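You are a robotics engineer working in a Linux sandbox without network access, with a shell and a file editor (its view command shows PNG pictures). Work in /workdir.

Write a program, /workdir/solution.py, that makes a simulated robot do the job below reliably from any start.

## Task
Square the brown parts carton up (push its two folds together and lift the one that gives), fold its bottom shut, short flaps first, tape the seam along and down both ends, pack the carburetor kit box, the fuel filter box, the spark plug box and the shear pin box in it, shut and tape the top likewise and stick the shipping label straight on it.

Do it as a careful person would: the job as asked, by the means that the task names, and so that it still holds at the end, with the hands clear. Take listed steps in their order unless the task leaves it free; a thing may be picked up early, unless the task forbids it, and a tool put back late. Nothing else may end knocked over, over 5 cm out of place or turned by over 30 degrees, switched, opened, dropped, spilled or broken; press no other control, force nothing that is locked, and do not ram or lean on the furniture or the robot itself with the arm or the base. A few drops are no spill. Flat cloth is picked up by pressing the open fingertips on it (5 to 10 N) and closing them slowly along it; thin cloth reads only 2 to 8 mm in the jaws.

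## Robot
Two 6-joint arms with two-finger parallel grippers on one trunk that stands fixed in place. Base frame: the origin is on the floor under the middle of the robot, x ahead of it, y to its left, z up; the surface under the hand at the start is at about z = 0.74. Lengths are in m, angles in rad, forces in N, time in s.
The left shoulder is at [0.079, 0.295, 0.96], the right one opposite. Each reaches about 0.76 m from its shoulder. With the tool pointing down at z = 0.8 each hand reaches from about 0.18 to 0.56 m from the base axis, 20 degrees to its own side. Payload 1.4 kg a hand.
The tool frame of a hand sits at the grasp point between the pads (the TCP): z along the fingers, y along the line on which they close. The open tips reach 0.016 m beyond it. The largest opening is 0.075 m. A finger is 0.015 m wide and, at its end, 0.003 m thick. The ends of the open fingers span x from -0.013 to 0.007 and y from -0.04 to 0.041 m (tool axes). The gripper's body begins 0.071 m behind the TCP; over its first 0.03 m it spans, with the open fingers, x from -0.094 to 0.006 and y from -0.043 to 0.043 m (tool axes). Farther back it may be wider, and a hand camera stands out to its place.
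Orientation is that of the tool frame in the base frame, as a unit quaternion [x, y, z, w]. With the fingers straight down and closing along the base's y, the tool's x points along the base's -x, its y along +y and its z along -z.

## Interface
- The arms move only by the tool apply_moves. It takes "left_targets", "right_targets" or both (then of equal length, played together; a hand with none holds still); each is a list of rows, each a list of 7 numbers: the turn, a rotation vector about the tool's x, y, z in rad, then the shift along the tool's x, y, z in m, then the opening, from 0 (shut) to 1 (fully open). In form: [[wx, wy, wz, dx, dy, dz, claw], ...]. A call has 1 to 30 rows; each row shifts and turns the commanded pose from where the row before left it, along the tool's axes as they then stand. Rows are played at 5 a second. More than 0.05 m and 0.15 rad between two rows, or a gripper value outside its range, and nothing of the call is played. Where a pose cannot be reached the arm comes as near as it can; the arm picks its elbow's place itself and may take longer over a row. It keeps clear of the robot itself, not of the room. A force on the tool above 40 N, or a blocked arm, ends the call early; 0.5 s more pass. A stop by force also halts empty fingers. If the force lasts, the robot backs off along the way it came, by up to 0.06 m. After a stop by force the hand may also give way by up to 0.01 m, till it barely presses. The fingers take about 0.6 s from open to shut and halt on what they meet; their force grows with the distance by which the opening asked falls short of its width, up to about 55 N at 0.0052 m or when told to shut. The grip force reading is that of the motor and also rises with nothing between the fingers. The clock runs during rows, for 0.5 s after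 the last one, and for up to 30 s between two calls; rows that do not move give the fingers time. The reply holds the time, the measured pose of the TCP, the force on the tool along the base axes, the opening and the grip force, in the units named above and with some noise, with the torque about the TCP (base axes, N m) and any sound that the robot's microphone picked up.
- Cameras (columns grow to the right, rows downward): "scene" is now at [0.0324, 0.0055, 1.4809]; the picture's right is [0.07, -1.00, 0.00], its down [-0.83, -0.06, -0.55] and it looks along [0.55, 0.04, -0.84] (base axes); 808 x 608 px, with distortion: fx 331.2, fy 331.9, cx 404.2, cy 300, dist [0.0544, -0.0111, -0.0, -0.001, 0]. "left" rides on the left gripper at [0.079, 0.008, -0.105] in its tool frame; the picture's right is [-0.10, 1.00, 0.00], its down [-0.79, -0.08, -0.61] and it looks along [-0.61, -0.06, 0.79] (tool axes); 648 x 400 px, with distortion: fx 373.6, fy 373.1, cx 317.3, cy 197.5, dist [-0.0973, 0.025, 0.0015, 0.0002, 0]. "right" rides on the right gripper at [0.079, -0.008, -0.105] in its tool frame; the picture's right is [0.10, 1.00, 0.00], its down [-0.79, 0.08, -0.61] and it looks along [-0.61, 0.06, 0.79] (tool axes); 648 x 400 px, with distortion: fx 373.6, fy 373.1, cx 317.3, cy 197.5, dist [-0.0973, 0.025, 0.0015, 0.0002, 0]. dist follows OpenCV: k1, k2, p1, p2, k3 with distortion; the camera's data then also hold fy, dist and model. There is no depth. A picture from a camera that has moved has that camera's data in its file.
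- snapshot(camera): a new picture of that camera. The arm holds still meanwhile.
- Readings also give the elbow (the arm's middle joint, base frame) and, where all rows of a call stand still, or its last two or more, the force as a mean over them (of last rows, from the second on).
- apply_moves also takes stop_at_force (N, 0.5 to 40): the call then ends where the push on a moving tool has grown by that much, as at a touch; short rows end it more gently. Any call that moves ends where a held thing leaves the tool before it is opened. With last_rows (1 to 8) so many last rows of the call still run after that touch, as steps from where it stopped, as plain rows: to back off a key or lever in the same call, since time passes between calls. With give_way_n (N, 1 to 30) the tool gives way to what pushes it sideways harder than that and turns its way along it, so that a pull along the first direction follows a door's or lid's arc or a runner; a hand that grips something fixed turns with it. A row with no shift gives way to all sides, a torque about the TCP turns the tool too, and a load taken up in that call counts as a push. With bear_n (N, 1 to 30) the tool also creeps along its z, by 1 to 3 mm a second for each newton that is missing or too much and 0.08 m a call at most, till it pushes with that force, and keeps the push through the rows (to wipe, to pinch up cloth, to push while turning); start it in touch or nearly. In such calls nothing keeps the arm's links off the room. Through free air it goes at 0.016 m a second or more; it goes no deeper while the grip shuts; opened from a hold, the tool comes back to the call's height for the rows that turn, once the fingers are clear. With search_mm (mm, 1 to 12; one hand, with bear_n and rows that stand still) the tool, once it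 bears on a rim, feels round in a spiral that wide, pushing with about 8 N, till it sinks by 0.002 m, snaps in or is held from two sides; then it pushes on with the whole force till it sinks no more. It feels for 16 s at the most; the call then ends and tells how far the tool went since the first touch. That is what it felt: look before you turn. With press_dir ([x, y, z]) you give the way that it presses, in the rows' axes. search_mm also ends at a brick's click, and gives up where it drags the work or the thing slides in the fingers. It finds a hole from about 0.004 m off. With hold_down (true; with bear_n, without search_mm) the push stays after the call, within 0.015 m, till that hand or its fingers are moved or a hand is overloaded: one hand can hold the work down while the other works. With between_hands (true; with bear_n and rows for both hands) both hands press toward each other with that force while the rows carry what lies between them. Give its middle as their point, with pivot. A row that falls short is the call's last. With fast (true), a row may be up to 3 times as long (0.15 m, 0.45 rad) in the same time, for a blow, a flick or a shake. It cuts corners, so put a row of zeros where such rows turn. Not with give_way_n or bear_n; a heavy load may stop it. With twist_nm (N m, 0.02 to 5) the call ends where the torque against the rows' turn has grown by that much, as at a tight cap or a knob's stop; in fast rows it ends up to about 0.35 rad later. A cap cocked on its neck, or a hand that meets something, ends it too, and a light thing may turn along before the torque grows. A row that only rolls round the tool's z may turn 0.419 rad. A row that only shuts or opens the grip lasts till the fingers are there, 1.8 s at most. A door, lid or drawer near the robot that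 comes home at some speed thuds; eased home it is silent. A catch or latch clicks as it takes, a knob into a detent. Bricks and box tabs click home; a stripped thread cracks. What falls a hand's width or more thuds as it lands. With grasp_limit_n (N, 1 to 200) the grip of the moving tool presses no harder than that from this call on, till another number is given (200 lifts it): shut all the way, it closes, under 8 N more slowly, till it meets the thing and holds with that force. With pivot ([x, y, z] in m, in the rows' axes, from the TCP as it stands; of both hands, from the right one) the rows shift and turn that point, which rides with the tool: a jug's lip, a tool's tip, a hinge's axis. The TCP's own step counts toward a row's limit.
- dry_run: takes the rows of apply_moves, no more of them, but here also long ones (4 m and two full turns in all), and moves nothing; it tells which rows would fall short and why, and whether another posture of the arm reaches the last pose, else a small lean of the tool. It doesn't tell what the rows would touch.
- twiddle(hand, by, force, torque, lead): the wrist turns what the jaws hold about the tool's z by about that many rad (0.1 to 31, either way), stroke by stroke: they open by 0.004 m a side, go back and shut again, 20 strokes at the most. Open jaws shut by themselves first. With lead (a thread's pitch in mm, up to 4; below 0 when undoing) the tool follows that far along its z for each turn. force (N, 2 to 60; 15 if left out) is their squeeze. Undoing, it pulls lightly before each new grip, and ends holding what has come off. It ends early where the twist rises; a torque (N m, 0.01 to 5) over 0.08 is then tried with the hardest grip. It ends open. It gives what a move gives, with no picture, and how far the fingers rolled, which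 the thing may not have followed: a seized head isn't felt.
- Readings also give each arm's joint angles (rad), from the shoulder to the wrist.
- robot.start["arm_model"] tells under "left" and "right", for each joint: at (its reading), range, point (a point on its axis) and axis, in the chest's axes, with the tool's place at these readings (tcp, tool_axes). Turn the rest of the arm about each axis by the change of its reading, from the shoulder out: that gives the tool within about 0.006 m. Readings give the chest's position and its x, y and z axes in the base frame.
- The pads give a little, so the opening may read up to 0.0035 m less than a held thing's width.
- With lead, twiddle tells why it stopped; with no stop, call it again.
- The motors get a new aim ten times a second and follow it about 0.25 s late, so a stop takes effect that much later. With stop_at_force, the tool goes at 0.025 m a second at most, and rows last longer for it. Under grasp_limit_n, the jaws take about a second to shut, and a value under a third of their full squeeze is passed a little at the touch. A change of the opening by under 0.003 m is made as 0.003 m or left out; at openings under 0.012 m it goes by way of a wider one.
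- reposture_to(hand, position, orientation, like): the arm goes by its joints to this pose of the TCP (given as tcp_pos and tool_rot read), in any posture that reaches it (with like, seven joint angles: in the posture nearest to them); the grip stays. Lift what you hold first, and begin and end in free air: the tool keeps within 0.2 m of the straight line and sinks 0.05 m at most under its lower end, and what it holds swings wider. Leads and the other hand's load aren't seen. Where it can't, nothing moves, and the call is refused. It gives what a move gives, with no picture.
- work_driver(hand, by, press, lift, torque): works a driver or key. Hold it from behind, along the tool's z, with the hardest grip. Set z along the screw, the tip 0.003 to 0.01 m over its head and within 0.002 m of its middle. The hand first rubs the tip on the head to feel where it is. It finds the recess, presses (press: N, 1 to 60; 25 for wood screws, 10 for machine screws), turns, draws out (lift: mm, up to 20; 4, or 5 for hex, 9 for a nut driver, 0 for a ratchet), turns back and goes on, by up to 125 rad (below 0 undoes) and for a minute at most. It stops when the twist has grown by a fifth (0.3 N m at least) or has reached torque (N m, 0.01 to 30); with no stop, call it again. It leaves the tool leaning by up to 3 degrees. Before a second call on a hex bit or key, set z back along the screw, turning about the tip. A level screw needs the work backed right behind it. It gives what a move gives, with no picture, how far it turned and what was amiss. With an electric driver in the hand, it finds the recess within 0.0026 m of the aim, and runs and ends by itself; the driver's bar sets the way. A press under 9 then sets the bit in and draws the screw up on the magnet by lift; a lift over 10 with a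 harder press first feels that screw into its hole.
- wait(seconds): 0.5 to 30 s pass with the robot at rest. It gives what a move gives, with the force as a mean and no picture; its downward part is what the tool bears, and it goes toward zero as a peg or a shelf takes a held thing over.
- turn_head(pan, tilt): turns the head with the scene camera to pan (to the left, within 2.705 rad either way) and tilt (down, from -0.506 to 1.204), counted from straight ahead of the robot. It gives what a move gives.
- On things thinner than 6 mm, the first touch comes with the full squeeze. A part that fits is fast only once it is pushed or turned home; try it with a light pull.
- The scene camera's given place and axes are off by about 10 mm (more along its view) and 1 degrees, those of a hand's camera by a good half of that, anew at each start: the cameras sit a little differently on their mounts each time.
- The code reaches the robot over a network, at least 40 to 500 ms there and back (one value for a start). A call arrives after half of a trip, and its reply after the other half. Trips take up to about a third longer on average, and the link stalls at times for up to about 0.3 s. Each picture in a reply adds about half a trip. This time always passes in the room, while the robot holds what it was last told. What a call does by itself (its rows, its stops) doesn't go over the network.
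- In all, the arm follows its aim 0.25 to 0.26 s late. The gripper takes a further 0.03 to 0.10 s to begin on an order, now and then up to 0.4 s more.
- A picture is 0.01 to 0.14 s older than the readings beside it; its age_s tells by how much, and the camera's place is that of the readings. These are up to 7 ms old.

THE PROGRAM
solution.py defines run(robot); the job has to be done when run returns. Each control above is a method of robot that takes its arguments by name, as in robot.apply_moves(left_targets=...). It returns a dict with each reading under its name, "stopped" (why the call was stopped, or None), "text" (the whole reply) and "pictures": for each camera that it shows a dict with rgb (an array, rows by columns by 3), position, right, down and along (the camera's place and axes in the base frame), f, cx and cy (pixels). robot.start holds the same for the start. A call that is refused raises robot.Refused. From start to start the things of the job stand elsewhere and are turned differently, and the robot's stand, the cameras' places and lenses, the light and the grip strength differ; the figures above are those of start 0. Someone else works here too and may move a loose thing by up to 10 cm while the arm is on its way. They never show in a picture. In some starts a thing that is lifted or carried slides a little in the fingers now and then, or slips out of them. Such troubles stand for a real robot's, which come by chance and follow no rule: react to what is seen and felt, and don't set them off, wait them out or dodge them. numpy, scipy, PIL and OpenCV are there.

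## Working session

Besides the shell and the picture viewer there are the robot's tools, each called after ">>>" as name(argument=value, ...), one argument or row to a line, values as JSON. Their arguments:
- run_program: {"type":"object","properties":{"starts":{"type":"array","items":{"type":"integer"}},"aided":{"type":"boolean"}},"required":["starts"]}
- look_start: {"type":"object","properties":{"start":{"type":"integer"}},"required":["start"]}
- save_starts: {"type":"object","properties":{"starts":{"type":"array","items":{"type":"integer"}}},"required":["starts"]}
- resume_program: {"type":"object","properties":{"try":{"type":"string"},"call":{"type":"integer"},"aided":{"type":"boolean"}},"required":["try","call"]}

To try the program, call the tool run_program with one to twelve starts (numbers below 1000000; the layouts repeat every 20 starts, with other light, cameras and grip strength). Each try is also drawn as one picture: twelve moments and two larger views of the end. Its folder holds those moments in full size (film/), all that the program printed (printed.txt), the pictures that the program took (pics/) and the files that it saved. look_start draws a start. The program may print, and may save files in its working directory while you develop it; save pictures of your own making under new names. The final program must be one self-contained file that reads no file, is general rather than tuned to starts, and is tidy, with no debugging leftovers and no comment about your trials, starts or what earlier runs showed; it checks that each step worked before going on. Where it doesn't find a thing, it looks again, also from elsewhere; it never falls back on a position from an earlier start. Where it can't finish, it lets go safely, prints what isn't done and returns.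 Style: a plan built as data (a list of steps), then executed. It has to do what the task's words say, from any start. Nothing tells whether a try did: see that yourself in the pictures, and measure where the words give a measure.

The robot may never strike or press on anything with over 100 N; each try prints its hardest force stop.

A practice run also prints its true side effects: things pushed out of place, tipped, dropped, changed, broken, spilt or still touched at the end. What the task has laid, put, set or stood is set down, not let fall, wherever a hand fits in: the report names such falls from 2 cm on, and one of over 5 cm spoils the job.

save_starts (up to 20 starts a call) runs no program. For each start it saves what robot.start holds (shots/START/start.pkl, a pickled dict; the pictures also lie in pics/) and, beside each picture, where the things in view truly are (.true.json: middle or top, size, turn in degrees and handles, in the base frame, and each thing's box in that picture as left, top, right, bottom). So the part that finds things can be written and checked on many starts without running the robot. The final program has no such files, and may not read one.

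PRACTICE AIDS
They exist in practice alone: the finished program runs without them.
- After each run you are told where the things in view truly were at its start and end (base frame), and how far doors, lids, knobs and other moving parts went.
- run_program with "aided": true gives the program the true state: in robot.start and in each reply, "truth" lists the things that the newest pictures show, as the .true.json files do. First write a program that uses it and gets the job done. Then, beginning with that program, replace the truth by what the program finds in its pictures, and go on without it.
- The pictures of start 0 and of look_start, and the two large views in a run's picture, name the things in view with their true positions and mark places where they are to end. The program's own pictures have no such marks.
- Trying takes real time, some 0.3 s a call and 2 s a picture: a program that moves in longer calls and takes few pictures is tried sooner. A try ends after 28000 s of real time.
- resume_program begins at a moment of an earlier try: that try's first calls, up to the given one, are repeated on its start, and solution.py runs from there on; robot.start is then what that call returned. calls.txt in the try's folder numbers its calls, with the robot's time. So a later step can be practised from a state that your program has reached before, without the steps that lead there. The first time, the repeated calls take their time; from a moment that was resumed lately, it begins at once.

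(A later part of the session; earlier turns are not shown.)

>>> run_program(
  starts=[0],
  aided=true,
)

```text
start 0: the program ran to its end; ended at 12 s after 12 calls; force stops 0; side effects: none; picture: runs/002_start0/film.png
truly, at the start (base frame, m): brown parts carton middle [0.413, 0.027, 0.742], turned -75.0 degrees; carburetor kit box middle [0.301, 0.264, 0.757], turned 61.0 degrees; brown parts carton inside top [0.368, 0.015, 0.818], turned -75.0 degrees; fuel filter box middle [0.413, 0.206, 0.761], turned 171.0 degrees; spark plug box middle [0.573, 0.145, 0.753], turned 87.0 degrees; shear pin box middle [0.355, 0.4, 0.755], turned 145.0 degrees; shipping label middle [0.621, -0.263, 0.815], turned -75.0 degrees; brown parts carton back bottom flap middle [0.364, -0.142, 0.751], turned to 0.0 degrees (shut 90.0, open 0.0); brown parts carton front bottom flap middle [0.325, 0.003, 0.742], turned to 0.0 degrees (shut 90.0, open 0.0); brown parts carton left bottom flap middle [0.321, 0.033, 0.748], turned to 0.0 degrees (shut 90.0, open 0.0); brown parts carton back wall middle [0.452, -0.118, 0.751], turned to 178.0 degrees (shut 90.0, open 0.0); brown parts carton left wall middle [0.406, 0.056, 0.748], turned to 2.0 degrees (shut 90.0, open 0.0); brown parts carton back top flap middle [0.541, -0.094, 0.751], turned to 0.0 degrees (shut 90.0, open 0.0); brown parts carton left top flap middle [0.49, 0.079, 0.748], turned to 0.0 degrees (shut 90.0, open 0.0); brown parts carton front top flap middle [0.502, 0.05, 0.742], turned to 0.0 degrees (shut 90.0, open 0.0); red tape gun middle [0.379, -0.373, 0.769], turned -5.0 degrees
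truly, at the end (base frame, m): brown parts carton middle [0.413, 0.027, 0.742], turned -75.0 degrees; carburetor kit box middle [0.301, 0.264, 0.757], turned 61.0 degrees; brown parts carton inside top [0.368, 0.015, 0.818], turned -75.0 degrees; fuel filter box middle [0.413, 0.206, 0.761], turned 171.0 degrees; spark plug box middle [0.573, 0.145, 0.753], turned 87.0 degrees; shear pin box middle [0.355, 0.4, 0.755], turned 145.0 degrees; shipping label middle [0.621, -0.263, 0.815], turned -75.0 degrees; brown parts carton left wall middle [0.406, 0.056, 0.748], turned to 2.0 degrees (shut 90.0, open 0.0); brown parts carton left bottom flap middle [0.321, 0.033, 0.748], turned to 0.0 degrees (shut 90.0, open 0.0); brown parts carton back bottom flap middle [0.364, -0.142, 0.751], turned to 0.0 degrees (shut 90.0, open 0.0); brown parts carton left top flap middle [0.49, 0.079, 0.748], turned to 0.0 degrees (shut 90.0, open 0.0); brown parts carton front bottom flap middle [0.325, 0.003, 0.742], turned to 0.0 degrees (shut 90.0, open 0.0); brown parts carton back wall middle [0.452, -0.118, 0.751], turned to 178.0 degrees (shut 90.0, open 0.0); brown parts carton front top flap middle [0.502, 0.05, 0.742], turned to 0.0 degrees (shut 90.0, open 0.0); red tape gun middle [0.379, -0.373, 0.769], turned -5.0 degrees; brown parts carton back top flap middle [0.541, -0.094, 0.751], turned to 0.0 degrees (shut 90.0, open 0.0)
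truly, parts that move: brown parts carton back bottom flap turns from 90 (shut) to 0 (open) degrees: 0 at the start, 0 to 0 on the way, 0 at the end; brown parts carton front bottom flap turns from 90 (shut) to 0 (open) degrees: 0 at the start, 0 to 0 on the way, 0 at the end; brown parts carton left bottom flap turns from 90 (shut) to 0 (open) degrees: 0 at the start, 0 to 0 on the way, 0 at the end; brown parts carton back wall turns from 90 (shut) to 0 (open) degrees: 178 at the start, 178 to 178 on the way, 178 at the end; brown parts carton left wall turns from 90 (shut) to 0 (open) degrees: 2 at the start, 2 to 2 on the way, 2 at the end; brown parts carton back top flap turns from 90 (shut) to 0 (open) degrees: 0 at the start, 0 to 0 on the way, 0 at the end; brown parts carton left top flap turns from 90 (shut) to 0 (open) degrees: 0 at the start, 0 to 0 on the way, 0 at the end; brown parts carton front top flap turns from 90 (shut) to 0 (open) degrees: 0 at the start, 0 to 0 on the way, 0 at the end
own parts carton left top flap', 'centre': [0.49, 0.079, 0.748], 'handles': [[0.519, 0.086, 0.748]], 'moves': 'turns', 'axis': [-0.26, 0.97, -0.03], 'pivot': [0.453, 0.069, 0.748], 'now': 0.0, 'shut_open': [90.0, 0.0]}, {'name': 'brown parts carton front bottom flap', 'centre': [0.325, 0.003, 0.742], 'handles': [[0.288, 0.028, 0.742]], 'moves': 'turns', 'axis': [-0.26, 0.97, 0.0], 'pivot': [0.362, 0.013, 0.742], 'now': 0.0, 'shut_open': [90.0, 0.0]}, {'name': 'brown parts carton back wall', 'centre': [0.452, -0.118, 0.751], 'moves': 'turns', 'axis': [-0.97, -0.26, 0.0], 'pivot': [0.48, -0.219, 0.749], 'now': 178.0, 'shut_open': [90.0, 0.0]}, {'name': 'brown parts carton front top flap', 'centre': [0.502, 0.05, 0.742], 'handles': [[0.53, 0.058, 0.742]], 'moves': 'turns',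 'axis': [0.26, -0.97, 0.0], 'pivot': [0.465, 0.041, 0.742], 'now': 0.0, 'shut_open': [90.0, 0.0]}, {'name': 'red tape gun', 'centre': [0.379, -0.373, 0.769], 'size': [0.307, 0.125, 0.058], 'yaw': -5.0, 'tilt': 0, 'foot_top_z': [0.74, 0.798], 'handles': [[0.284, -0.381, 0.769]]}, {'name': 'brown parts carton back top flap', 'centre': [0.541, -0.094, 0.751], 'handles': [[0.569, -0.087, 0.751]], 'moves': 'turns', 'axis': [-0.26, 0.97, 0.0], 'pivot': [0.504, -0.104, 0.751], 'now': 0.0, 'shut_open': [90.0, 0.0]}], 'pictures': {}}
dict_keys(['stopped', 'text', 'taken', 'truth', 'pictures']) taken
dict_keys(['stopped', 'text', 't', 'left_tcp_pos', 'left_tool_rot', 'left_force', 'left_ft_torque', 'left_opening', 'left_grasp_force', 'left_joint angles', 'left_elbow', 'right_tcp_pos', 'right_tool_rot', 'right_force', 'right_ft_torque', 'right_opening', 'right_grasp_force', 'right_joint angles', 'right_elbow', 'chest position', 'chest axes', 'head pan, tilt', 'truth', 'pictures']) t: 12.0
left_tcp_pos: [0.326, 0.2224, 0.9488]
left_tool_rot: [0.0, 1.0, 0.003, -0.003]
left_force: [-0.3, 0.6, -1.1]
left_ft_torque: [0.0, -0.04, 0.0]
left_opening: 0.075
left_grasp_force: 0.1
left_joint angles: [0.248, 0.192, 0.0, 1.738, 1.216, 1.574, 0.246]
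left_elbow: [0.1279, 0.2828, 1.2191]
right_tcp_pos: [0.3232, -0.1867, 1.025]
right_tool_rot: [0.001, 1.0, 0.001, -0.004]
right_force: [0.6, -0.1, 0.0]
right_ft_torque: [-0.01, -0.03, -0.01]
right_opening: 0.075
right_grasp_force: 0.0
right_joint angles: [0.353, 0.234, 0.0, 1.386, 1.529, 1.567, 0.354]
right_elbow: [0.1358, -0.2721, 1.2168]
chest position: [-0.0002, 0.0, 0.9598]
chest axes: [[1.0, 0.0, 0.0], [0.0, 1.0, 0.0], [0.0, 0.0, 1.0]]
head pan, tilt: [-0.401, 1.1]
```

```bash
cd /workdir && ls runs runs/002_start0 runs/002_start0/*/ && cut -c1-420 runs/002_start0/printed.txt | head -40 | grep -v "^left_\|^right_\|^chest"; cut -c1-200 runs/002_start0/calls.txt; grep -n "^{" runs/002_start0/printed.txt | cut -c1-900
```

```text
runs:
002_start0

runs/002_start0:
calls.txt
film
film.png
pics
printed.txt
solution.py

runs/002_start0/film/:
00_0s.png
01_0s.png
02_6s.png
03_6s.png
04_6s.png
05_6s.png
06_10s.png
07_10s.png
08_10s.png
09_10s.png
10_12s.png
11_12s.png

runs/002_start0/pics/:
000_left.json
000_left.png
000_right.json
000_right.png
000_scene.json
000_scene.png
012_scene.json
012_scene.png
/workdir/runs/002_start0 ['.link', 'solution.py', 'printed.txt', 'pics']
['Refused', 'start']
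dict_keys(['stopped', 'text', 't', 'left_tcp_pos', 'left_tool_rot', 'left_force', 'left_ft_torque', 'left_opening', 'left_grasp_force', 'left_joint angles', 'left_elbow', 'right_tcp_pos', 'right_tool_rot', 'right_force', 'right_ft_torque', 'right_opening', 'right_grasp_force', 'right_joint angles', 'right_elbow', 'chest position', 'chest axes', 'head pan, tilt', 'truth', 'pictures', 'arm_model'])
up 1.3 None [('left_tcp_pos', [0.3254, 0.2229, 1.0301]), ('left_tool_rot', [0.001, 1.0, 0.001, 0.003]), ('left_force', [-5.1, 1.4, -4.2]), ('right_tcp_pos', [0.323, -0.187, 1.0245]), ('right_force', [1.1, 1.0, -1.5])] []
t: 1.3
left hand out of reach, approached as far as the arm can: row 3 (row 3: joint 4 at its end (1 is at the shoulder); short by 0.016 m and 0.0 rad)
right hand out of reach, approached as far as the arm can: row 3 (row 3: joint 4 at its end (1 is at the shoulder); short by 0.027 m and 0.0 rad)
left joints allow a turn about the tool's z of: [2.443, -1.92]
right joints allow a turn about the tool's z of: [1.745, -2.443]
head pan, tilt: [0.07, 0.99]
dict_keys(['stopped', 'text', 't', 'left_tcp_pos', 'left_tool_rot', 'left_force', 'left_ft_torque', 'left_opening', 'left_grasp_force', 'left_joint angles', 'left_elbow', 'left hand out of reach, approached as far as the arm can', 'right_tcp_pos', 'right_tool_rot', 'right_force', 'right_ft_torque', 'right_opening', 'right_grasp_force', 'right_joint angles', 'right_elbow', 'right hand out of reach, approached as far a
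zero 2.2 None [('left_tcp_pos', [0.3254, 0.2228, 1.0301]), ('left_tool_rot', [0.001, 1.0, 0.001, 0.003]), ('left_force', [-2.5, 0.8, -1.5]), ('right_tcp_pos', [0.323, -0.1867, 1.0245]), ('right_force', [0.1, 0.0, -2.2])] []
zero 3.1 None [('left_tcp_pos', [0.3255, 0.2228, 1.0301]), ('left_tool_rot', [0.001, 1.0, 0.001, 0.003]), ('left_force', [-2.4, 0.5, -1.7]), ('right_tcp_pos', [0.323, -0.1867, 1.0246]), ('right_force', [-0.3, 1.1, -1.8])] []
wait 4.9 None [('left_tcp_pos', [0.3255, 0.2227, 1.0302]), ('left_tool_rot', [0.001, 1.0, 0.001, 0.003]), ('left_force', [-2.3, 1.2, -2.4]), ('right_tcp_pos', [0.323, -0.1867, 1.0246]), ('right_force', [-0.2, 0.0, -0.8])] []
down 6.2 None [('left_tcp_pos', [0.3288, 0.222, 0.9427]), ('left_tool_rot', [0.0, 1.0, 0.001, 0.005]), ('left_force', [1.8, -0.5, 2.0]), ('right_tcp_pos', [0.3231, -0.1867, 1.0247]), ('right_force', [0.5, 0.3, -1.3])] []
up3 7.1 None [('left_tcp_pos', [0.3282, 0.2215, 0.943]), ('left_tool_rot', [0.001, 1.0, 0.001, 0.003]), ('left_force', [1.0, 0.5, 1.2]), ('right_tcp_pos', [0.3231, -0.1867, 1.0248]), ('right_force', [0.2, 0.9, -1.3])] []
up3 8.1 None [('left_tcp_pos', [0.326, 0.2228, 0.9436]), ('left_tool_rot', [0.0, 1.0, 0.003, -0.002]), ('left_force', [-0.5, 0.0, -2.4]), ('right_tcp_pos', [0.3231, -0.1867, 1.0248]), ('right_force', [-0.1, 0.2, -0.4])] []
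up3 9.0 None [('left_tcp_pos', [0.3259, 0.2222, 0.9453]), ('left_tool_rot', [0.001, 1.0, 0.003, -0.002]), ('left_force', [-1.3, -0.5, -1.7]), ('right_tcp_pos', [0.3231, -0.1867, 1.0248]), ('right_force', [-0.1, 0.3, -1.3])] []
up3 9.9 None [('left_tcp_pos', [0.3259, 0.2224, 0.9488]), ('left_tool_rot', [0.0, 1.0, 0.003, -0.003]), ('left_force', [-0.9, -0.2, -1.8]), ('right_tcp_pos', [0.3231, -0.1867, 1.0249]), ('right_force', [1.3, 0.8, -0.5])] []
{'stopped': None, 'text': 'left hand would fall short: row 1 (row 1: joint 4 at its end (1 is at the shoulder); short by 0.356 m and 0.0 rad; no clear posture reaches the last pose from here)', 'left hand would fall short': 'row 1 (row 1: joint 4 at its end (1 is at the shoulder); short by 0.356 m and 0.0 rad; no clear posture reaches the last pose from here)', 'truth': [{'name': 'brown parts carton', 'centre': [0.41
dict_keys(['stopped', 'text', 'taken', 'truth', 'pictures']) taken
dict_keys(['stopped', 'text', 't', 'left_tcp_pos', 'left_tool_rot', 'left_force', 'left_ft_torque', 'left_opening', 'left_grasp_force', 'left_joint angles', 'left_elbow', 'right_tcp_pos', 'right_tool_rot', 'right_force', 'right_ft_torque', 'right_opening', 'right_grasp_force', 'right_joint angles', 'right_elbow', 'chest position', 'chest axes', 'head pan, tilt', 'truth', 'pictures']) t: 12.0
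1 1.3 s apply_moves
2 2.2 s apply_moves
3 3.1 s apply_moves
4 4.9 s wait
5 6.2 s apply_moves
6 7.1 s apply_moves
7 8.1 s apply_moves
8 9.0 s apply_moves
9 9.9 s apply_moves
10 10.1 s dry_run
11 10.3 s snapshot
12 12.0 s turn_head
38:{'stopped': None, 'text': 'left hand would fall short: row 1 (row 1: joint 4 at its end (1 is at the shoulder); short by 0.356 m and 0.0 rad; no clear posture reaches the last pose from here)', 'left hand would fall short': 'row 1 (row 1: joint 4 at its end (1 is at the shoulder); short by 0.356 m and 0.0 rad; no clear posture reaches the last pose from here)', 'truth': [{'name': 'brown parts carton', 'centre': [0.413, 0.027, 0.742], 'size': [0.21, 0.106, 0.004], 'yaw': -75.0, 'tilt': 0, 'foot_top_z': [0.74, 0.743]}, {'name': 'carburetor kit box', 'centre': [0.301, 0.264, 0.757], 'size': [0.1, 0.054, 0.034], 'yaw': 61.0, 'tilt': 0, 'foot_top_z': [0.74, 0.774]}, {'name': 'brown parts carton inside', 'top': [0.368, 0.015, 0.818], 'size': [0.198, 0.138], 'yaw': -75.0}, {'name': 'fuel filter box', 'centre': [0.413, 0.206, 0.761], 'size': [0.085, 0.042, 0.042], 'yaw': 171.0, 'tilt': 0, 'fo
```

```bash
cd /workdir && cat > dev/lib.py <<'E'
import math,time,pickle,json,os
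import numpy as np, cv2
from scipy.spatial.transform import Rotation as Rot
np.set_printoptions(precision=4,suppress=True,linewidth=170)
A=lambda *a: np.array(a,float)
X,Y,Z=np.eye(3)
rad=math.radians; deg=math.degrees
def unit(v): v=np.asarray(v,float); return v/np.linalg.norm(v)
def rot(v): return Rot.from_rotvec(v).as_matrix()
def rotvec(R): return Rot.from_matrix(R).as_rotvec()
def Rz(a): return rot(Z*a)
def frame(z,x):
    z=unit(z); x=unit(np.asarray(x,float)-z*np.dot(x,z)); return np.c_[x,np.cross(z,x),z]
DOWN=frame(-Z,-X)
LO=A(-2.583,-1.536,.035,-1.536,.035,-2.059); HI=A(3.019,2.059,3.054,1.536,3.107,2.059)
def _rx(a): c,s=math.cos(a),math.sin(a); return np.array([[1,0,0],[0,c,-s],[0,s,c]])
def _ry(a): c,s=math.cos(a),math.sin(a); return np.array([[c,0,s],[0,1,0],[-s,0,c]])
def _rz(a): c,s=math.cos(a),math.sin(a); return np.array([[c,-s,0],[s,c,0],[0,0,1]])
T0=np.array([[0,0,1],[0,1,0],[-1,0,0.]])
def fk(side,q):
    """side +1 left, -1 right. returns tcp, R, joint points, axes"""
    R=_rz(-side*q[0]); p=A(.06,side*.3,.96); P=[p]; Ax=[-side*Z]
    p=p+R@A(.02,0,0); P.append(p); Ax.append(R[:,1]); R=R@_ry(q[1])
    p=p+R@A(0,0,.264); P.append(p); Ax.append(R[:,1]); R=R@_ry(q[2]-math.pi/2)
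    p=p+R@A(.245,0,.06); P.append(p); Ax.append(R[:,1]); R=R@_ry(q[3])
    p=p+R@A(.074,0,0); P.append(p); Ax.append(side*R[:,2]); R=R@_rz(side*(q[4]-math.pi/2))
    P.append(p); Ax.append(-side*R[:,0]); R=R@_rx(-side*q[5])
    return p+R@A(.1663,0,-.044),R@T0,np.array(P),np.array(Ax)
def ik_all(side,p,R):
    """closed form; list of joint vectors (not limited)"""
    w=p-R@A(.044,0,.1663); d=w-A(.06,side*.3,.96); out=[]
    yaw=math.atan2(d[1],d[0]); r=math.hypot(d[0],d[1])-.02; h=d[2]
    M=_rz(-yaw)@R@T0.T
    psi=math.asin(max(-1,min(1,M[1,0]))); pitch=math.atan2(-M[2,0],M[0,0])
    for pitch in (pitch,):
        N=_rz(-psi)@_ry(-pitch)@M; roll=math.atan2(N[2,1],N[1,1])
        a=r-.074*math.cos(pitch); b=h+.074*math.sin(pitch)
        L1=.264;L2=math.hypot(.245,.06);D=math.hypot(a,b)
        c=(D*D-L1*L1-L2*L2)/(2*L1*L2)
        if abs(c)>1: continue
        e=math.acos(c); q2=math.atan2(a,b)-math.atan2(L2*math.sin(e),L1+L2*math.cos(e))
        q3=e+math.atan2(.06,.245)
        q4=pitch-q2-(q3-math.pi/2); q4=(q4+math.pi)%(2*math.pi)-math.pi
        out.append(A(-side*yaw,q2,q3,q4,math.pi/2+side*psi,-side*roll))
    return out
def ik(side,p,R):
    s=ik_all(side,p,R); return s[0] if s else None
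def margin(side,p,R):
    q=ik(side,p,R)
    if q is None: return -1.
    lo=LO.copy(); lo[2]=.3
    return float(min((q-lo).min(),(HI-q).min()))
class Hand:
    def __init__(s,name,side): s.name=name; s.side=side; s.grip=1.
class Bot:
    def __init__(s,robot):
        s.robot=robot; s.L=Hand('left',1); s.R=Hand('right',-1); s.n=0; s.truth={}
        s.logf=open('log.txt','a'); s.read(robot.start,True)
        for h in (s.L,s.R): h.grip=min(1.,h.open/.075) if h.force_grip<5 else 0.
    def log(s,*a): print(*a,file=s.logf,flush=True)
    def read(s,r,sync=False):
        s.last=r
        if r.get('truth'): s.truth.update({t['name'].replace('brown parts ',''):t for t in r['truth']})
        if 'left_tcp_pos' not in r: return r
        s.t=r['t']
        for h in (s.L,s.R):
            n=h.name; h.p=np.array(r[n+'_tcp_pos']); h.Rm=Rot.from_quat(r[n+'_tool_rot']).as_matrix()
            h.F=np.array(r[n+'_force']); h.T=np.array(r[n+'_ft_torque']); h.open=r[n+'_opening']; h.force_grip=r[n+'_grasp_force']
            h.q=np.delete(r[n+'_joint angles'],2)
            if sync: h.cp,h.cR=h.p.copy(),h.Rm.copy()
        return r
    def extra(s,r):
        std=('t:','left_','right_','chest','head pan','left joints allow','right joints allow')
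        return ' | '.join(l for l in r['text'].split('\n') if not l.startswith(std))
    def path(s,h,wps,step,turn,n_min=None):
        p,R,g=h.cp,h.cR,h.grip; segs=[]
        for w in wps:
            p1=p if w[0] is None else np.asarray(w[0],float); R1=R if len(w)<2 or w[1] is None else w[1]; g1=g if len(w)<3 or w[2] is None else w[2]
            n=max(1,math.ceil(np.linalg.norm(p1-p)/step-1e-6),math.ceil(np.linalg.norm(rotvec(R.T@R1))/turn-1e-6))
            segs.append([p,R,p1,R1,g1,n]); p,R,g=p1,R1,g1
        return segs
    def move(s,L=None,R=None,step=.03,turn=.12,tag='',**kw):
        """L,R: lists of (p,R,grip) waypoints."""
        job={h:s.path(h,w,step,turn) for h,w in ((s.L,L),(s.R,R)) if w}
        if len(job)==2 and len(job[s.L])==len(job[s.R]):
            for a,b in zip(job[s.L],job[s.R]): a[5]=b[5]=max(a[5],b[5])
        poses={}
        for h,segs in job.items():
            poses[h]=[]
            for p,Ra,p1,R1,g,n in segs:
                w=rotvec(Ra.T@R1)
                poses[h]+=[(p+(p1-p)*k/n,Ra@rot(w*k/n),g) for k in range(1,n+1)]
        N=max(len(v) for v in poses.values())
        for v in poses.values(): v+=[v[-1]]*(N-len(v))
        for i in range(0,N,30):
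            args={}
            for h,v in poses.items():
                rows=[]
                for p,Rr,g in v[i:i+30]:
                    rows.append([*rotvec(h.cR.T@Rr),*(h.cR.T@(p-h.cp)),float(g)]); h.cp,h.cR,h.grip=p,Rr,g
                args[h.name+'_targets']=[[float(x) for x in r] for r in rows]
            r=s.read(s.robot.apply_moves(**args,**kw)); s.n+=1
            s.report(tag,poses.keys(),r)
            for h in poses:
                if r['stopped'] or any(k.startswith(h.name+' hand out of reach') for k in r) or any(k in kw for k in('bear_n','give_way_n')): h.cp,h.cR=h.p.copy(),h.Rm.copy()
            if r['stopped']: break
        return r
    def report(s,tag,hands,r):
        s.log(f'#{s.n} t={s.t} {tag}',*[f'{h.name[0].upper()} p={h.p} e={((h.p-h.cp)*1e3).round(1)} er={np.degrees(rotvec(h.Rm@h.cR.T)).round(1)} F={h.F} o={h.open}/{h.force_grip}' for h in hands],r['stopped'] or '',s.extra(r))
    def go(s,h,p=None,R=None,g=None,**kw):
        return s.move(**{'L' if h is s.L else 'R':[(p,R,g)]},**kw)
    def via(s,h,wps,**kw): return s.move(**{'L' if h is s.L else 'R':wps},**kw)
    def repost(s,h,p,R,tag=''):
        q=ik(h.side,p,R); kw={} if q is None else dict(like=[float(x) for x in np.insert(q,2,0)])
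        r=s.read(s.robot.reposture_to(hand=h.name,position=[float(x) for x in p],orientation=[float(x) for x in Rot.from_matrix(R).as_quat()],**kw)); s.n+=1
        h.cp,h.cR=np.array(p,float),R; s.report('repost '+tag,[h],r); return r
    def wait(s,t=.5):
        r=s.read(s.robot.wait(seconds=t)); s.n+=1; s.report('wait',[s.L,s.R],r); return r
    def head(s,pan,tilt): s.n+=1; return s.read(s.robot.turn_head(pan=pan,tilt=tilt))
    def snap(s,cam='scene',tag=''):
        r=s.read(s.robot.snapshot(camera=cam)); s.n+=1; pic=r['pictures'][cam]
        s.log(f'#{s.n} snap {cam} {tag}')
        pickle.dump(dict(pic=pic,truth=r.get('truth'),L=(s.L.p,s.L.Rm,s.L.q,s.L.open),R=(s.R.p,s.R.Rm,s.R.q,s.R.open)),open(f'snap_{s.n:03d}_{cam}_{tag}.pkl','wb'))
        return pic
    def carton(s):
        out=[]
        for t in s.last.get('truth') or []:
            n=t['name']
            if n=='brown parts carton': out.append(f"carton c={t['centre']} yaw={t['yaw']} tilt={t['tilt']}")
            elif 'now' in t: out.append(f"{''.join(w[0] for w in n.split()[3:])}={t['now']}")
        s.log('   ',' '.join(sorted(out)))
CAM={1:A(.079,.008,-.105),-1:A(.079,-.008,-.105)}
def look_pose(side,target,dist,along,up_hint):
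    """tool pose that puts the camera at dist from the target, looking along 'along'"""
    al=unit(A(-.61,-.06*side,.79)); dn=unit(A(-.79,-.08*side,-.61))
    Ct=frame(al,dn); Cw=frame(along,up_hint); R=Cw@Ct.T
    return np.asarray(target)-unit(along)*dist-R@CAM[side],R
def project(pic,P):
    P=np.atleast_2d(P)-pic['position']; x=P@pic['right'];y=P@pic['down'];z=P@pic['along']
    x=x/z;y=y/z;k1,k2,p1,p2,k3=pic['dist'];r2=x*x+y*y;f=1+k1*r2+k2*r2*r2+k3*r2**3
    return np.c_[pic['cx']+pic['f']*(x*f+2*p1*x*y+p2*(r2+2*x*x)),pic['cy']+pic['fy']*(y*f+p1*(r2+2*y*y)+2*p2*x*y)]
def rays(pic,uv):
    K=np.array([[pic['f'],0,pic['cx']],[0,pic['fy'],pic['cy']],[0,0,1]])
    n=cv2.undistortPoints(np.asarray(uv,float).reshape(-1,1,2),K,np.array(pic['dist'],float)).reshape(-1,2)
    return n[:,:1]*pic['right']+n[:,1:]*pic['down']+pic['along']
def on_plane(pic,uv,z):
    d=rays(pic,uv); return pic['position']+d*((z-pic['position'][2])/d[:,2:])
E
python3 - <<'E'
import sys; sys.path.insert(0,'/workdir/dev')
from lib import *
d=pickle.load(open('/workdir/shots/0/start.pkl','rb'))
for n,s in(('left',1),('right',-1)):
    q=np.delete(d[n+'_joint angles'],2); p,R,_,_=fk(s,q); print(p,d[n+'_tcp_pos'],Rot.from_matrix(R).as_quat(),d[n+'_tool_rot'],ik(s,p,R),q)
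    for k in range(3):
        q=np.random.uniform([-1,-.5,.5,-1,.5,-2],[1,1,2.5,1,2.6,2]); p,R,_,_=fk(s,q); print(ik(s,p,R)-q)
# reach with tool down
for z in (.75,.8,.85,.9,.95,1.0,1.05):
    rr=[r for r in np.arange(0,.8,.01) if margin(1,A(.06+r,.3,z),DOWN)>0]
    print(z,rr[:1],rr[-1:])
E
```

```text
[0.3269 0.2219 0.9561] [0.3269, 0.2222, 0.956] [0.001  1.     0.0011 0.0021] [0.001, 1.0, 0.002, 0.002] [0.248 0.185 1.717 1.236 1.574 0.246] [0.248 0.185 1.717 1.236 1.574 0.246]
[-0. -0.  0. -0.  0. -0.]
[ 0. -0.  0. -0.  0.  0.]
[ 0. -0.  0. -0.  0.  0.]
[ 0.321  -0.0882  0.9565] [0.3211, -0.0881, 0.9563] [-0.001   1.      0.0044  0.0004] [-0.002, 1.0, 0.004, 0.001] [0.604 0.38  1.464 1.292 1.564 0.602] [0.604 0.38  1.464 1.292 1.564 0.602]
[0. 0. 0. 0. 0. 0.]
[-0. -0.  0.  0.  0. -0.]
[ 0. -0.  0. -0.  0.  0.]
0.75 [np.float64(0.06)] [np.float64(0.49)]
0.8 [np.float64(0.01)] [np.float64(0.48)]
0.85 [np.float64(0.0)] [np.float64(0.47000000000000003)]
0.9 [np.float64(0.0)] [np.float64(0.45)]
0.95 [np.float64(0.03)] [np.float64(0.41000000000000003)]
1.0 [np.float64(0.1)] [np.float64(0.35000000000000003)]
1.05 [] []
```

```bash
cd /workdir && cat > solution.py <<'E'
import sys; sys.path.insert(0,'/workdir/dev')
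from lib import *
def best_look(side,target,dist,along):
    best=None
    for a in np.arange(0,360,10):
        al=unit(along); e1=unit(np.cross(al,A(.3,.2,1) if abs(al[2])<.95 else X)); e2=np.cross(al,e1)
        p,R=look_pose(side,target,dist,al,e1*math.cos(rad(a))+e2*math.sin(rad(a)))
        m=margin(side,p,R)
        low=min(p[2],(p+R@CAM[side])[2]-.02,(p+R@A(-.09,0,-.08))[2]-.04)
        if low<.83: continue
        if best is None or m>best[0]: best=(m,p,R)
    return best
def run(robot):
    b=Bot(robot); L,R=b.L,b.R
    b.move(L=[(A(.25,.45,.98),DOWN,1)],R=[(A(.25,-.2,.98),DOWN,1)])
    G=A(.42,-.372,.77)
    for i,(t,d,al) in enumerate([(A(.72,.06,.87),.30,A(1,0,-.45)),(A(.72,-.05,.85),.2,A(1,0,-.45)),(A(.43,-.372,.77),.22,-Z),(A(.48,-.372,.77),.2,A(0,-1,-.8)),(A(.48,-.372,.77),.2,A(0,1,-.8)),(A(.48,-.372,.77),.2,A(-.5,0,-1)),(A(.36,-.372,.77),.24,A(0,-1,-.8)),
         (A(.62,-.263,.80),.22,A(1,0.2,-.45)),(A(.62,-.263,.80),.22,A(.3,-1,-.5)),(A(.62,-.263,.80),.22,A(.5,0,-1))]):
        r=best_look(-1,t,d,al)
        b.log(i,r)
        if r is None or r[0]<0: continue
        try: b.repost(R,r[1],r[2])
        except robot.Refused as e: b.log('refused',e); continue
        b.snap('right',f'v{i}')
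    b.repost(R,A(.1,-.55,.98),Rz(-.8)@DOWN)
    b.head(-.3,1.0); b.snap('scene')
E
```

```text
(no output)
```

>>> run_program(
  starts=[0],
  aided=true,
)

```text
start 0: the program ran to its end; ended at 19 s after 18 calls; force stops 0; side effects: none; picture: runs/003_start0/film.png
truly, at the start (base frame, m): brown parts carton middle [0.413, 0.027, 0.742], turned -75.0 degrees; carburetor kit box middle [0.301, 0.264, 0.757], turned 61.0 degrees; brown parts carton inside top [0.368, 0.015, 0.818], turned -75.0 degrees; fuel filter box middle [0.413, 0.206, 0.761], turned 171.0 degrees; spark plug box middle [0.573, 0.145, 0.753], turned 87.0 degrees; shear pin box middle [0.355, 0.4, 0.755], turned 145.0 degrees; shipping label middle [0.621, -0.263, 0.815], turned -75.0 degrees; brown parts carton back bottom flap middle [0.364, -0.142, 0.751], turned to 0.0 degrees (shut 90.0, open 0.0); brown parts carton front bottom flap middle [0.325, 0.003, 0.742], turned to 0.0 degrees (shut 90.0, open 0.0); brown parts carton left bottom flap middle [0.321, 0.033, 0.748], turned to 0.0 degrees (shut 90.0, open 0.0); brown parts carton back wall middle [0.452, -0.118, 0.751], turned to 178.0 degrees (shut 90.0, open 0.0); brown parts carton left wall middle [0.406, 0.056, 0.748], turned to 2.0 degrees (shut 90.0, open 0.0); brown parts carton back top flap middle [0.541, -0.094, 0.751], turned to 0.0 degrees (shut 90.0, open 0.0); brown parts carton left top flap middle [0.49, 0.079, 0.748], turned to 0.0 degrees (shut 90.0, open 0.0); brown parts carton front top flap middle [0.502, 0.05, 0.742], turned to 0.0 degrees (shut 90.0, open 0.0); red tape gun middle [0.379, -0.373, 0.769], turned -5.0 degrees
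truly, at the end (base frame, m): brown parts carton middle [0.413, 0.027, 0.742], turned -75.0 degrees; carburetor kit box middle [0.301, 0.264, 0.757], turned 61.0 degrees; brown parts carton inside top [0.368, 0.015, 0.818], turned -75.0 degrees; fuel filter box middle [0.413, 0.206, 0.761], turned 171.0 degrees; spark plug box middle [0.573, 0.145, 0.753], turned 87.0 degrees; shear pin box middle [0.355, 0.4, 0.755], turned 145.0 degrees; shipping label middle [0.619, -0.266, 0.815], turned -74.0 degrees; red tape gun middle [0.379, -0.373, 0.769], turned -5.0 degrees
truly, parts that move: brown parts carton back bottom flap turns from 90 (shut) to 0 (open) degrees: 0 at the start, 0 to 0 on the way, 0 at the end; brown parts carton front bottom flap turns from 90 (shut) to 0 (open) degrees: 0 at the start, 0 to 0 on the way, 0 at the end; brown parts carton left bottom flap turns from 90 (shut) to 0 (open) degrees: 0 at the start, 0 to 0 on the way, 0 at the end; brown parts carton back wall turns from 90 (shut) to 0 (open) degrees: 178 at the start, 178 to 178 on the way, 178 at the end; brown parts carton left wall turns from 90 (shut) to 0 (open) degrees: 2 at the start, 2 to 2 on the way, 2 at the end; brown parts carton back top flap turns from 90 (shut) to 0 (open) degrees: 0 at the start, 0 to 0 on the way, 0 at the end; brown parts carton left top flap turns from 90 (shut) to 0 (open) degrees: 0 at the start, 0 to 0 on the way, 0 at the end; brown parts carton front top flap turns from 90 (shut) to 0 (open) degrees: 0 at the start, 0 to 0 on the way, 0 at the end
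```

```bash
cd /workdir && cat > dev/mont.py <<'E'
#!/usr/bin/env python3
"""mont.py out cols scale [crop x0,y0,x1,y1|-] files...  (png or snap pkl)"""
import sys,pickle,os
from PIL import Image,ImageDraw
out,cols,sc,crop=sys.argv[1],int(sys.argv[2]),float(sys.argv[3]),sys.argv[4]
ims=[]
for f in sys.argv[5:]:
    im=Image.fromarray(pickle.load(open(f,'rb'))['pic']['rgb']) if f.endswith('.pkl') else Image.open(f).convert('RGB')
    if crop!='-': im=im.crop(tuple(map(int,crop.split(','))))
    im=im.resize((int(im.width*sc),int(im.height*sc)),Image.LANCZOS); d=ImageDraw.Draw(im); t=os.path.basename(f).replace('snap_','')[:-4]; d.rectangle((0,0,6*len(t)+4,12),fill='black'); d.text((2,0),t,fill='yellow'); ims.append(im)
w=max(i.width for i in ims);h=max(i.height for i in ims)
W=Image.new('RGB',(w*min(cols,len(ims)),h*((len(ims)+cols-1)//cols)))
for k,i in enumerate(ims): W.paste(i,(k%cols*w,k//cols*h))
W.save(out)
E
chmod +x dev/mont.py; grep -v "^ *\[" runs/003_start0/log.txt | cut -c1-200; dev/mont.py pics/a.png 2 1.2 - runs/003_start0/snap*right*.pkl
```

```text
#1 t=2.5  L p=[0.2474 0.4494 0.9792] e=[-2.6 -0.6 -0.8] er=[0.5 0.3 0.2] F=[-0.2  0.2 -0.6] o=0.075/0.1 R p=[ 0.2521 -0.1971  0.9794] e=[ 2.1  2.9 -0.6] er=[ 0.3 -0.2 -0.1] F=[2.6 2.  1.3] o=0.075/0.1
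0 (0.819520449851914, array([0.5661, 0.0614, 0.9383]), array([[-0.7368,  0.3846,  0.5561],
#2 t=4.0 repost  R p=[0.5651 0.0584 0.9398] e=[-1.  -3.   1.5] er=[-0.7 -0.1 -0.4] F=[ 0.2 -0.9 -0.3] o=0.075/0.0  
#3 snap right v0
1 (0.7479643860176186, array([ 0.6574, -0.0485,  0.8775]), array([[-0.6871,  0.4217,  0.5917],
#4 t=5.4 repost  R p=[ 0.6595 -0.0598  0.876 ] e=[  2.1 -11.3  -1.5] er=[-0.5  0.6 -1.5] F=[-9.3 -3.7  0.3] o=0.075/0.1  
#5 snap right v1
2 None
3 None
4 None
5 (0.047868188137811796, array([ 0.5116, -0.3709,  0.8306]), array([[ 0.7776,  0.6286, -0.0134],
#6 t=7.1 repost  R p=[ 0.5131 -0.3721  0.8276] e=[ 1.5 -1.2 -3. ] er=[ 1.2 -0.5 -0.5] F=[ 2.4 -1.7 -0.1] o=0.075/0.1  
#7 snap right v5
6 (0.5146159460401667, array([ 0.3598, -0.2864,  0.8364]), array([[-0.1014,  0.983 , -0.1529],
#8 t=8.8 repost  R p=[ 0.3598 -0.2856  0.8333] e=[-0.   0.8 -3.1] er=[ 0.3  0.5 -0.6] F=[ 5.8  0.7 -2. ] o=0.075/0.0  
#9 snap right v6
7 (1.2697396703916919, array([ 0.5402, -0.2795,  0.8343]), array([[-0.7879, -0.2802,  0.5484],
#10 t=10.8 repost  R p=[ 0.5389 -0.28    0.8371] e=[-1.3 -0.5  2.8] er=[ 0.5 -0.2 -0.3] F=[-2.3 -1.2  1.6] o=0.075/0.1  
#11 snap right v7
8 (0.2513415141614548, array([ 0.5976, -0.1858,  0.8368]), array([[ 0.0773,  0.9457,  0.3159],
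#12 t=12.8 repost  R p=[ 0.5977 -0.1859  0.8411] e=[ 0.1 -0.1  4.3] er=[ 0.3 -0.3  0.2] F=[-7.9 -3.7  0.7] o=0.075/0.0  
#13 snap right v8
9 (0.7341507361209234, array([ 0.5804, -0.2646,  0.879 ]), array([[-0.2928, -0.8658,  0.4057],
#14 t=15.1 repost  R p=[ 0.5812 -0.2647  0.883 ] e=[ 0.8 -0.1  4. ] er=[ 0.7 -0.4 -0.1] F=[-3.7 -2.2  1.2] o=0.075/0.1  
#15 snap right v9
#16 t=17.5 repost  R p=[ 0.1    -0.5537  0.9788] e=[ 0.  -3.7 -1.2] er=[-0.1  0.3  0.7] F=[ 2.4 -4.7  1. ] o=0.075/0.0  
#18 snap scene 
```

View /workdir/pics/a.png

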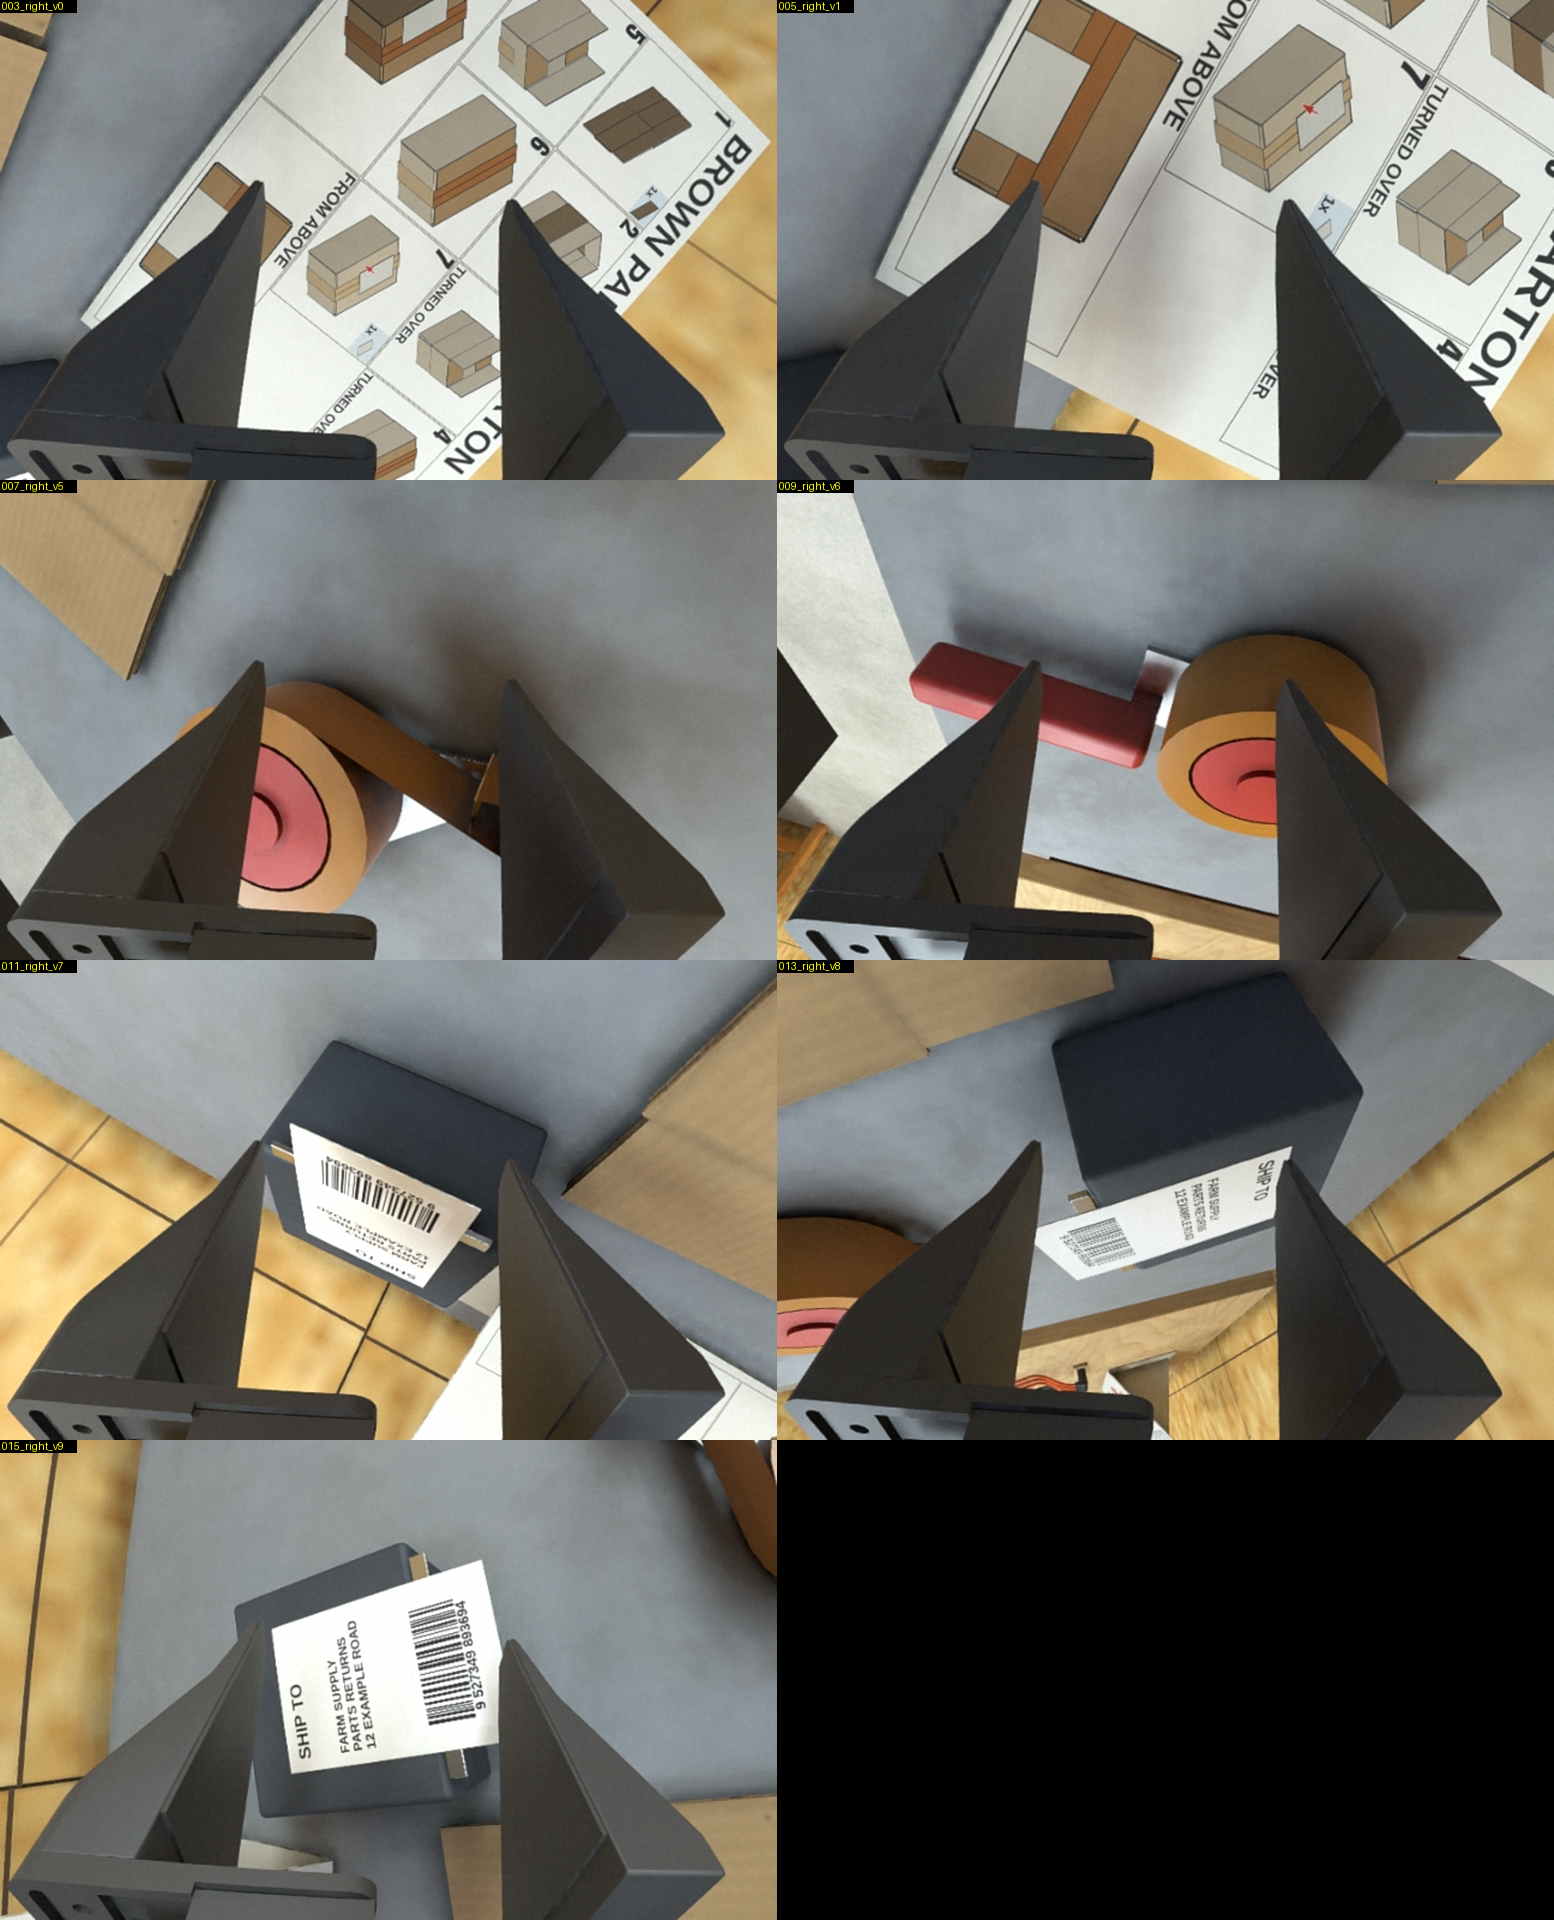

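```bash
cd /workdir && python3 - <<'E'
s=open('solution.py').read()
a=s.index("    for i,(t,d,al)"); b=s.index("        r=best_look")
s=s[:a]+"    for i,(t,d,al) in enumerate([(A(.43,-.372,.77),.33,-Z),(A(.5,-.372,.77),.27,-Z),(A(.5,-.372,.77),.3,A(0,-1,-.6)),(A(.5,-.372,.77),.3,A(0.3,1,-.8)),(A(.49,-.372,.77),.26,A(-.3,-.6,-1)),(A(.38,-.372,.77),.3,A(.5,1,-.6)),(A(.36,-.372,.77),.3,A(0,-1,-.5)),(A(.4,-.372,.77),.32,A(1,0,-.7))]):\n"+s[b:]
open('solution.py','w').write(s)
E
```

```text
(no output)
```

>>> run_program(
  starts=[0],
)

```text
start 0: the program ran to its end; ended at 24 s after 20 calls; force stops 0; side effects: none; picture: runs/004_start0/film.png
truly, at the start (base frame, m): brown parts carton middle [0.413, 0.027, 0.742], turned -75.0 degrees; carburetor kit box middle [0.301, 0.264, 0.757], turned 61.0 degrees; brown parts carton inside top [0.368, 0.015, 0.818], turned -75.0 degrees; fuel filter box middle [0.413, 0.206, 0.761], turned 171.0 degrees; spark plug box middle [0.573, 0.145, 0.753], turned 87.0 degrees; shear pin box middle [0.355, 0.4, 0.755], turned 145.0 degrees; shipping label middle [0.621, -0.263, 0.815], turned -75.0 degrees; brown parts carton back bottom flap middle [0.364, -0.142, 0.751], turned to 0.0 degrees (shut 90.0, open 0.0); brown parts carton front bottom flap middle [0.325, 0.003, 0.742], turned to 0.0 degrees (shut 90.0, open 0.0); brown parts carton left bottom flap middle [0.321, 0.033, 0.748], turned to 0.0 degrees (shut 90.0, open 0.0); brown parts carton back wall middle [0.452, -0.118, 0.751], turned to 178.0 degrees (shut 90.0, open 0.0); brown parts carton left wall middle [0.406, 0.056, 0.748], turned to 2.0 degrees (shut 90.0, open 0.0); brown parts carton back top flap middle [0.541, -0.094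, 0.751], turned to 0.0 degrees (shut 90.0, open 0.0); brown parts carton left top flap middle [0.49, 0.079, 0.748], turned to 0.0 degrees (shut 90.0, open 0.0); brown parts carton front top flap middle [0.502, 0.05, 0.742], turned to 0.0 degrees (shut 90.0, open 0.0); red tape gun middle [0.379, -0.373, 0.769], turned -5.0 degrees
truly, at the end (base frame, m): brown parts carton middle [0.413, 0.027, 0.742], turned -75.0 degrees; carburetor kit box middle [0.301, 0.264, 0.757], turned 61.0 degrees; brown parts carton inside top [0.368, 0.015, 0.818], turned -75.0 degrees; fuel filter box middle [0.413, 0.206, 0.761], turned 171.0 degrees; spark plug box middle [0.573, 0.145, 0.753], turned 87.0 degrees; shear pin box middle [0.355, 0.4, 0.755], turned 145.0 degrees; shipping label middle [0.621, -0.263, 0.815], turned -75.0 degrees; red tape gun middle [0.379, -0.373, 0.769], turned -5.0 degrees
truly, parts that move: brown parts carton back bottom flap turns from 90 (shut) to 0 (open) degrees: 0 at the start, 0 to 0 on the way, 0 at the end; brown parts carton front bottom flap turns from 90 (shut) to 0 (open) degrees: 0 at the start, 0 to 0 on the way, 0 at the end; brown parts carton left bottom flap turns from 90 (shut) to 0 (open) degrees: 0 at the start, 0 to 0 on the way, 0 at the end; brown parts carton back wall turns from 90 (shut) to 0 (open) degrees: 178 at the start, 178 to 178 on the way, 178 at the end; brown parts carton left wall turns from 90 (shut) to 0 (open) degrees: 2 at the start, 2 to 2 on the way, 2 at the end; brown parts carton back top flap turns from 90 (shut) to 0 (open) degrees: 0 at the start, 0 to 0 on the way, 0 at the end; brown parts carton left top flap turns from 90 (shut) to 0 (open) degrees: 0 at the start, 0 to 0 on the way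, 0 at the end; brown parts carton front top flap turns from 90 (shut) to 0 (open) degrees: 0 at the start, 0 to 0 on the way, 0 at the end
```

```bash
cd /workdir && dev/mont.py pics/a.png 2 1.2 - runs/004_start0/snap*right*.pkl
```

```text
(no output)
```

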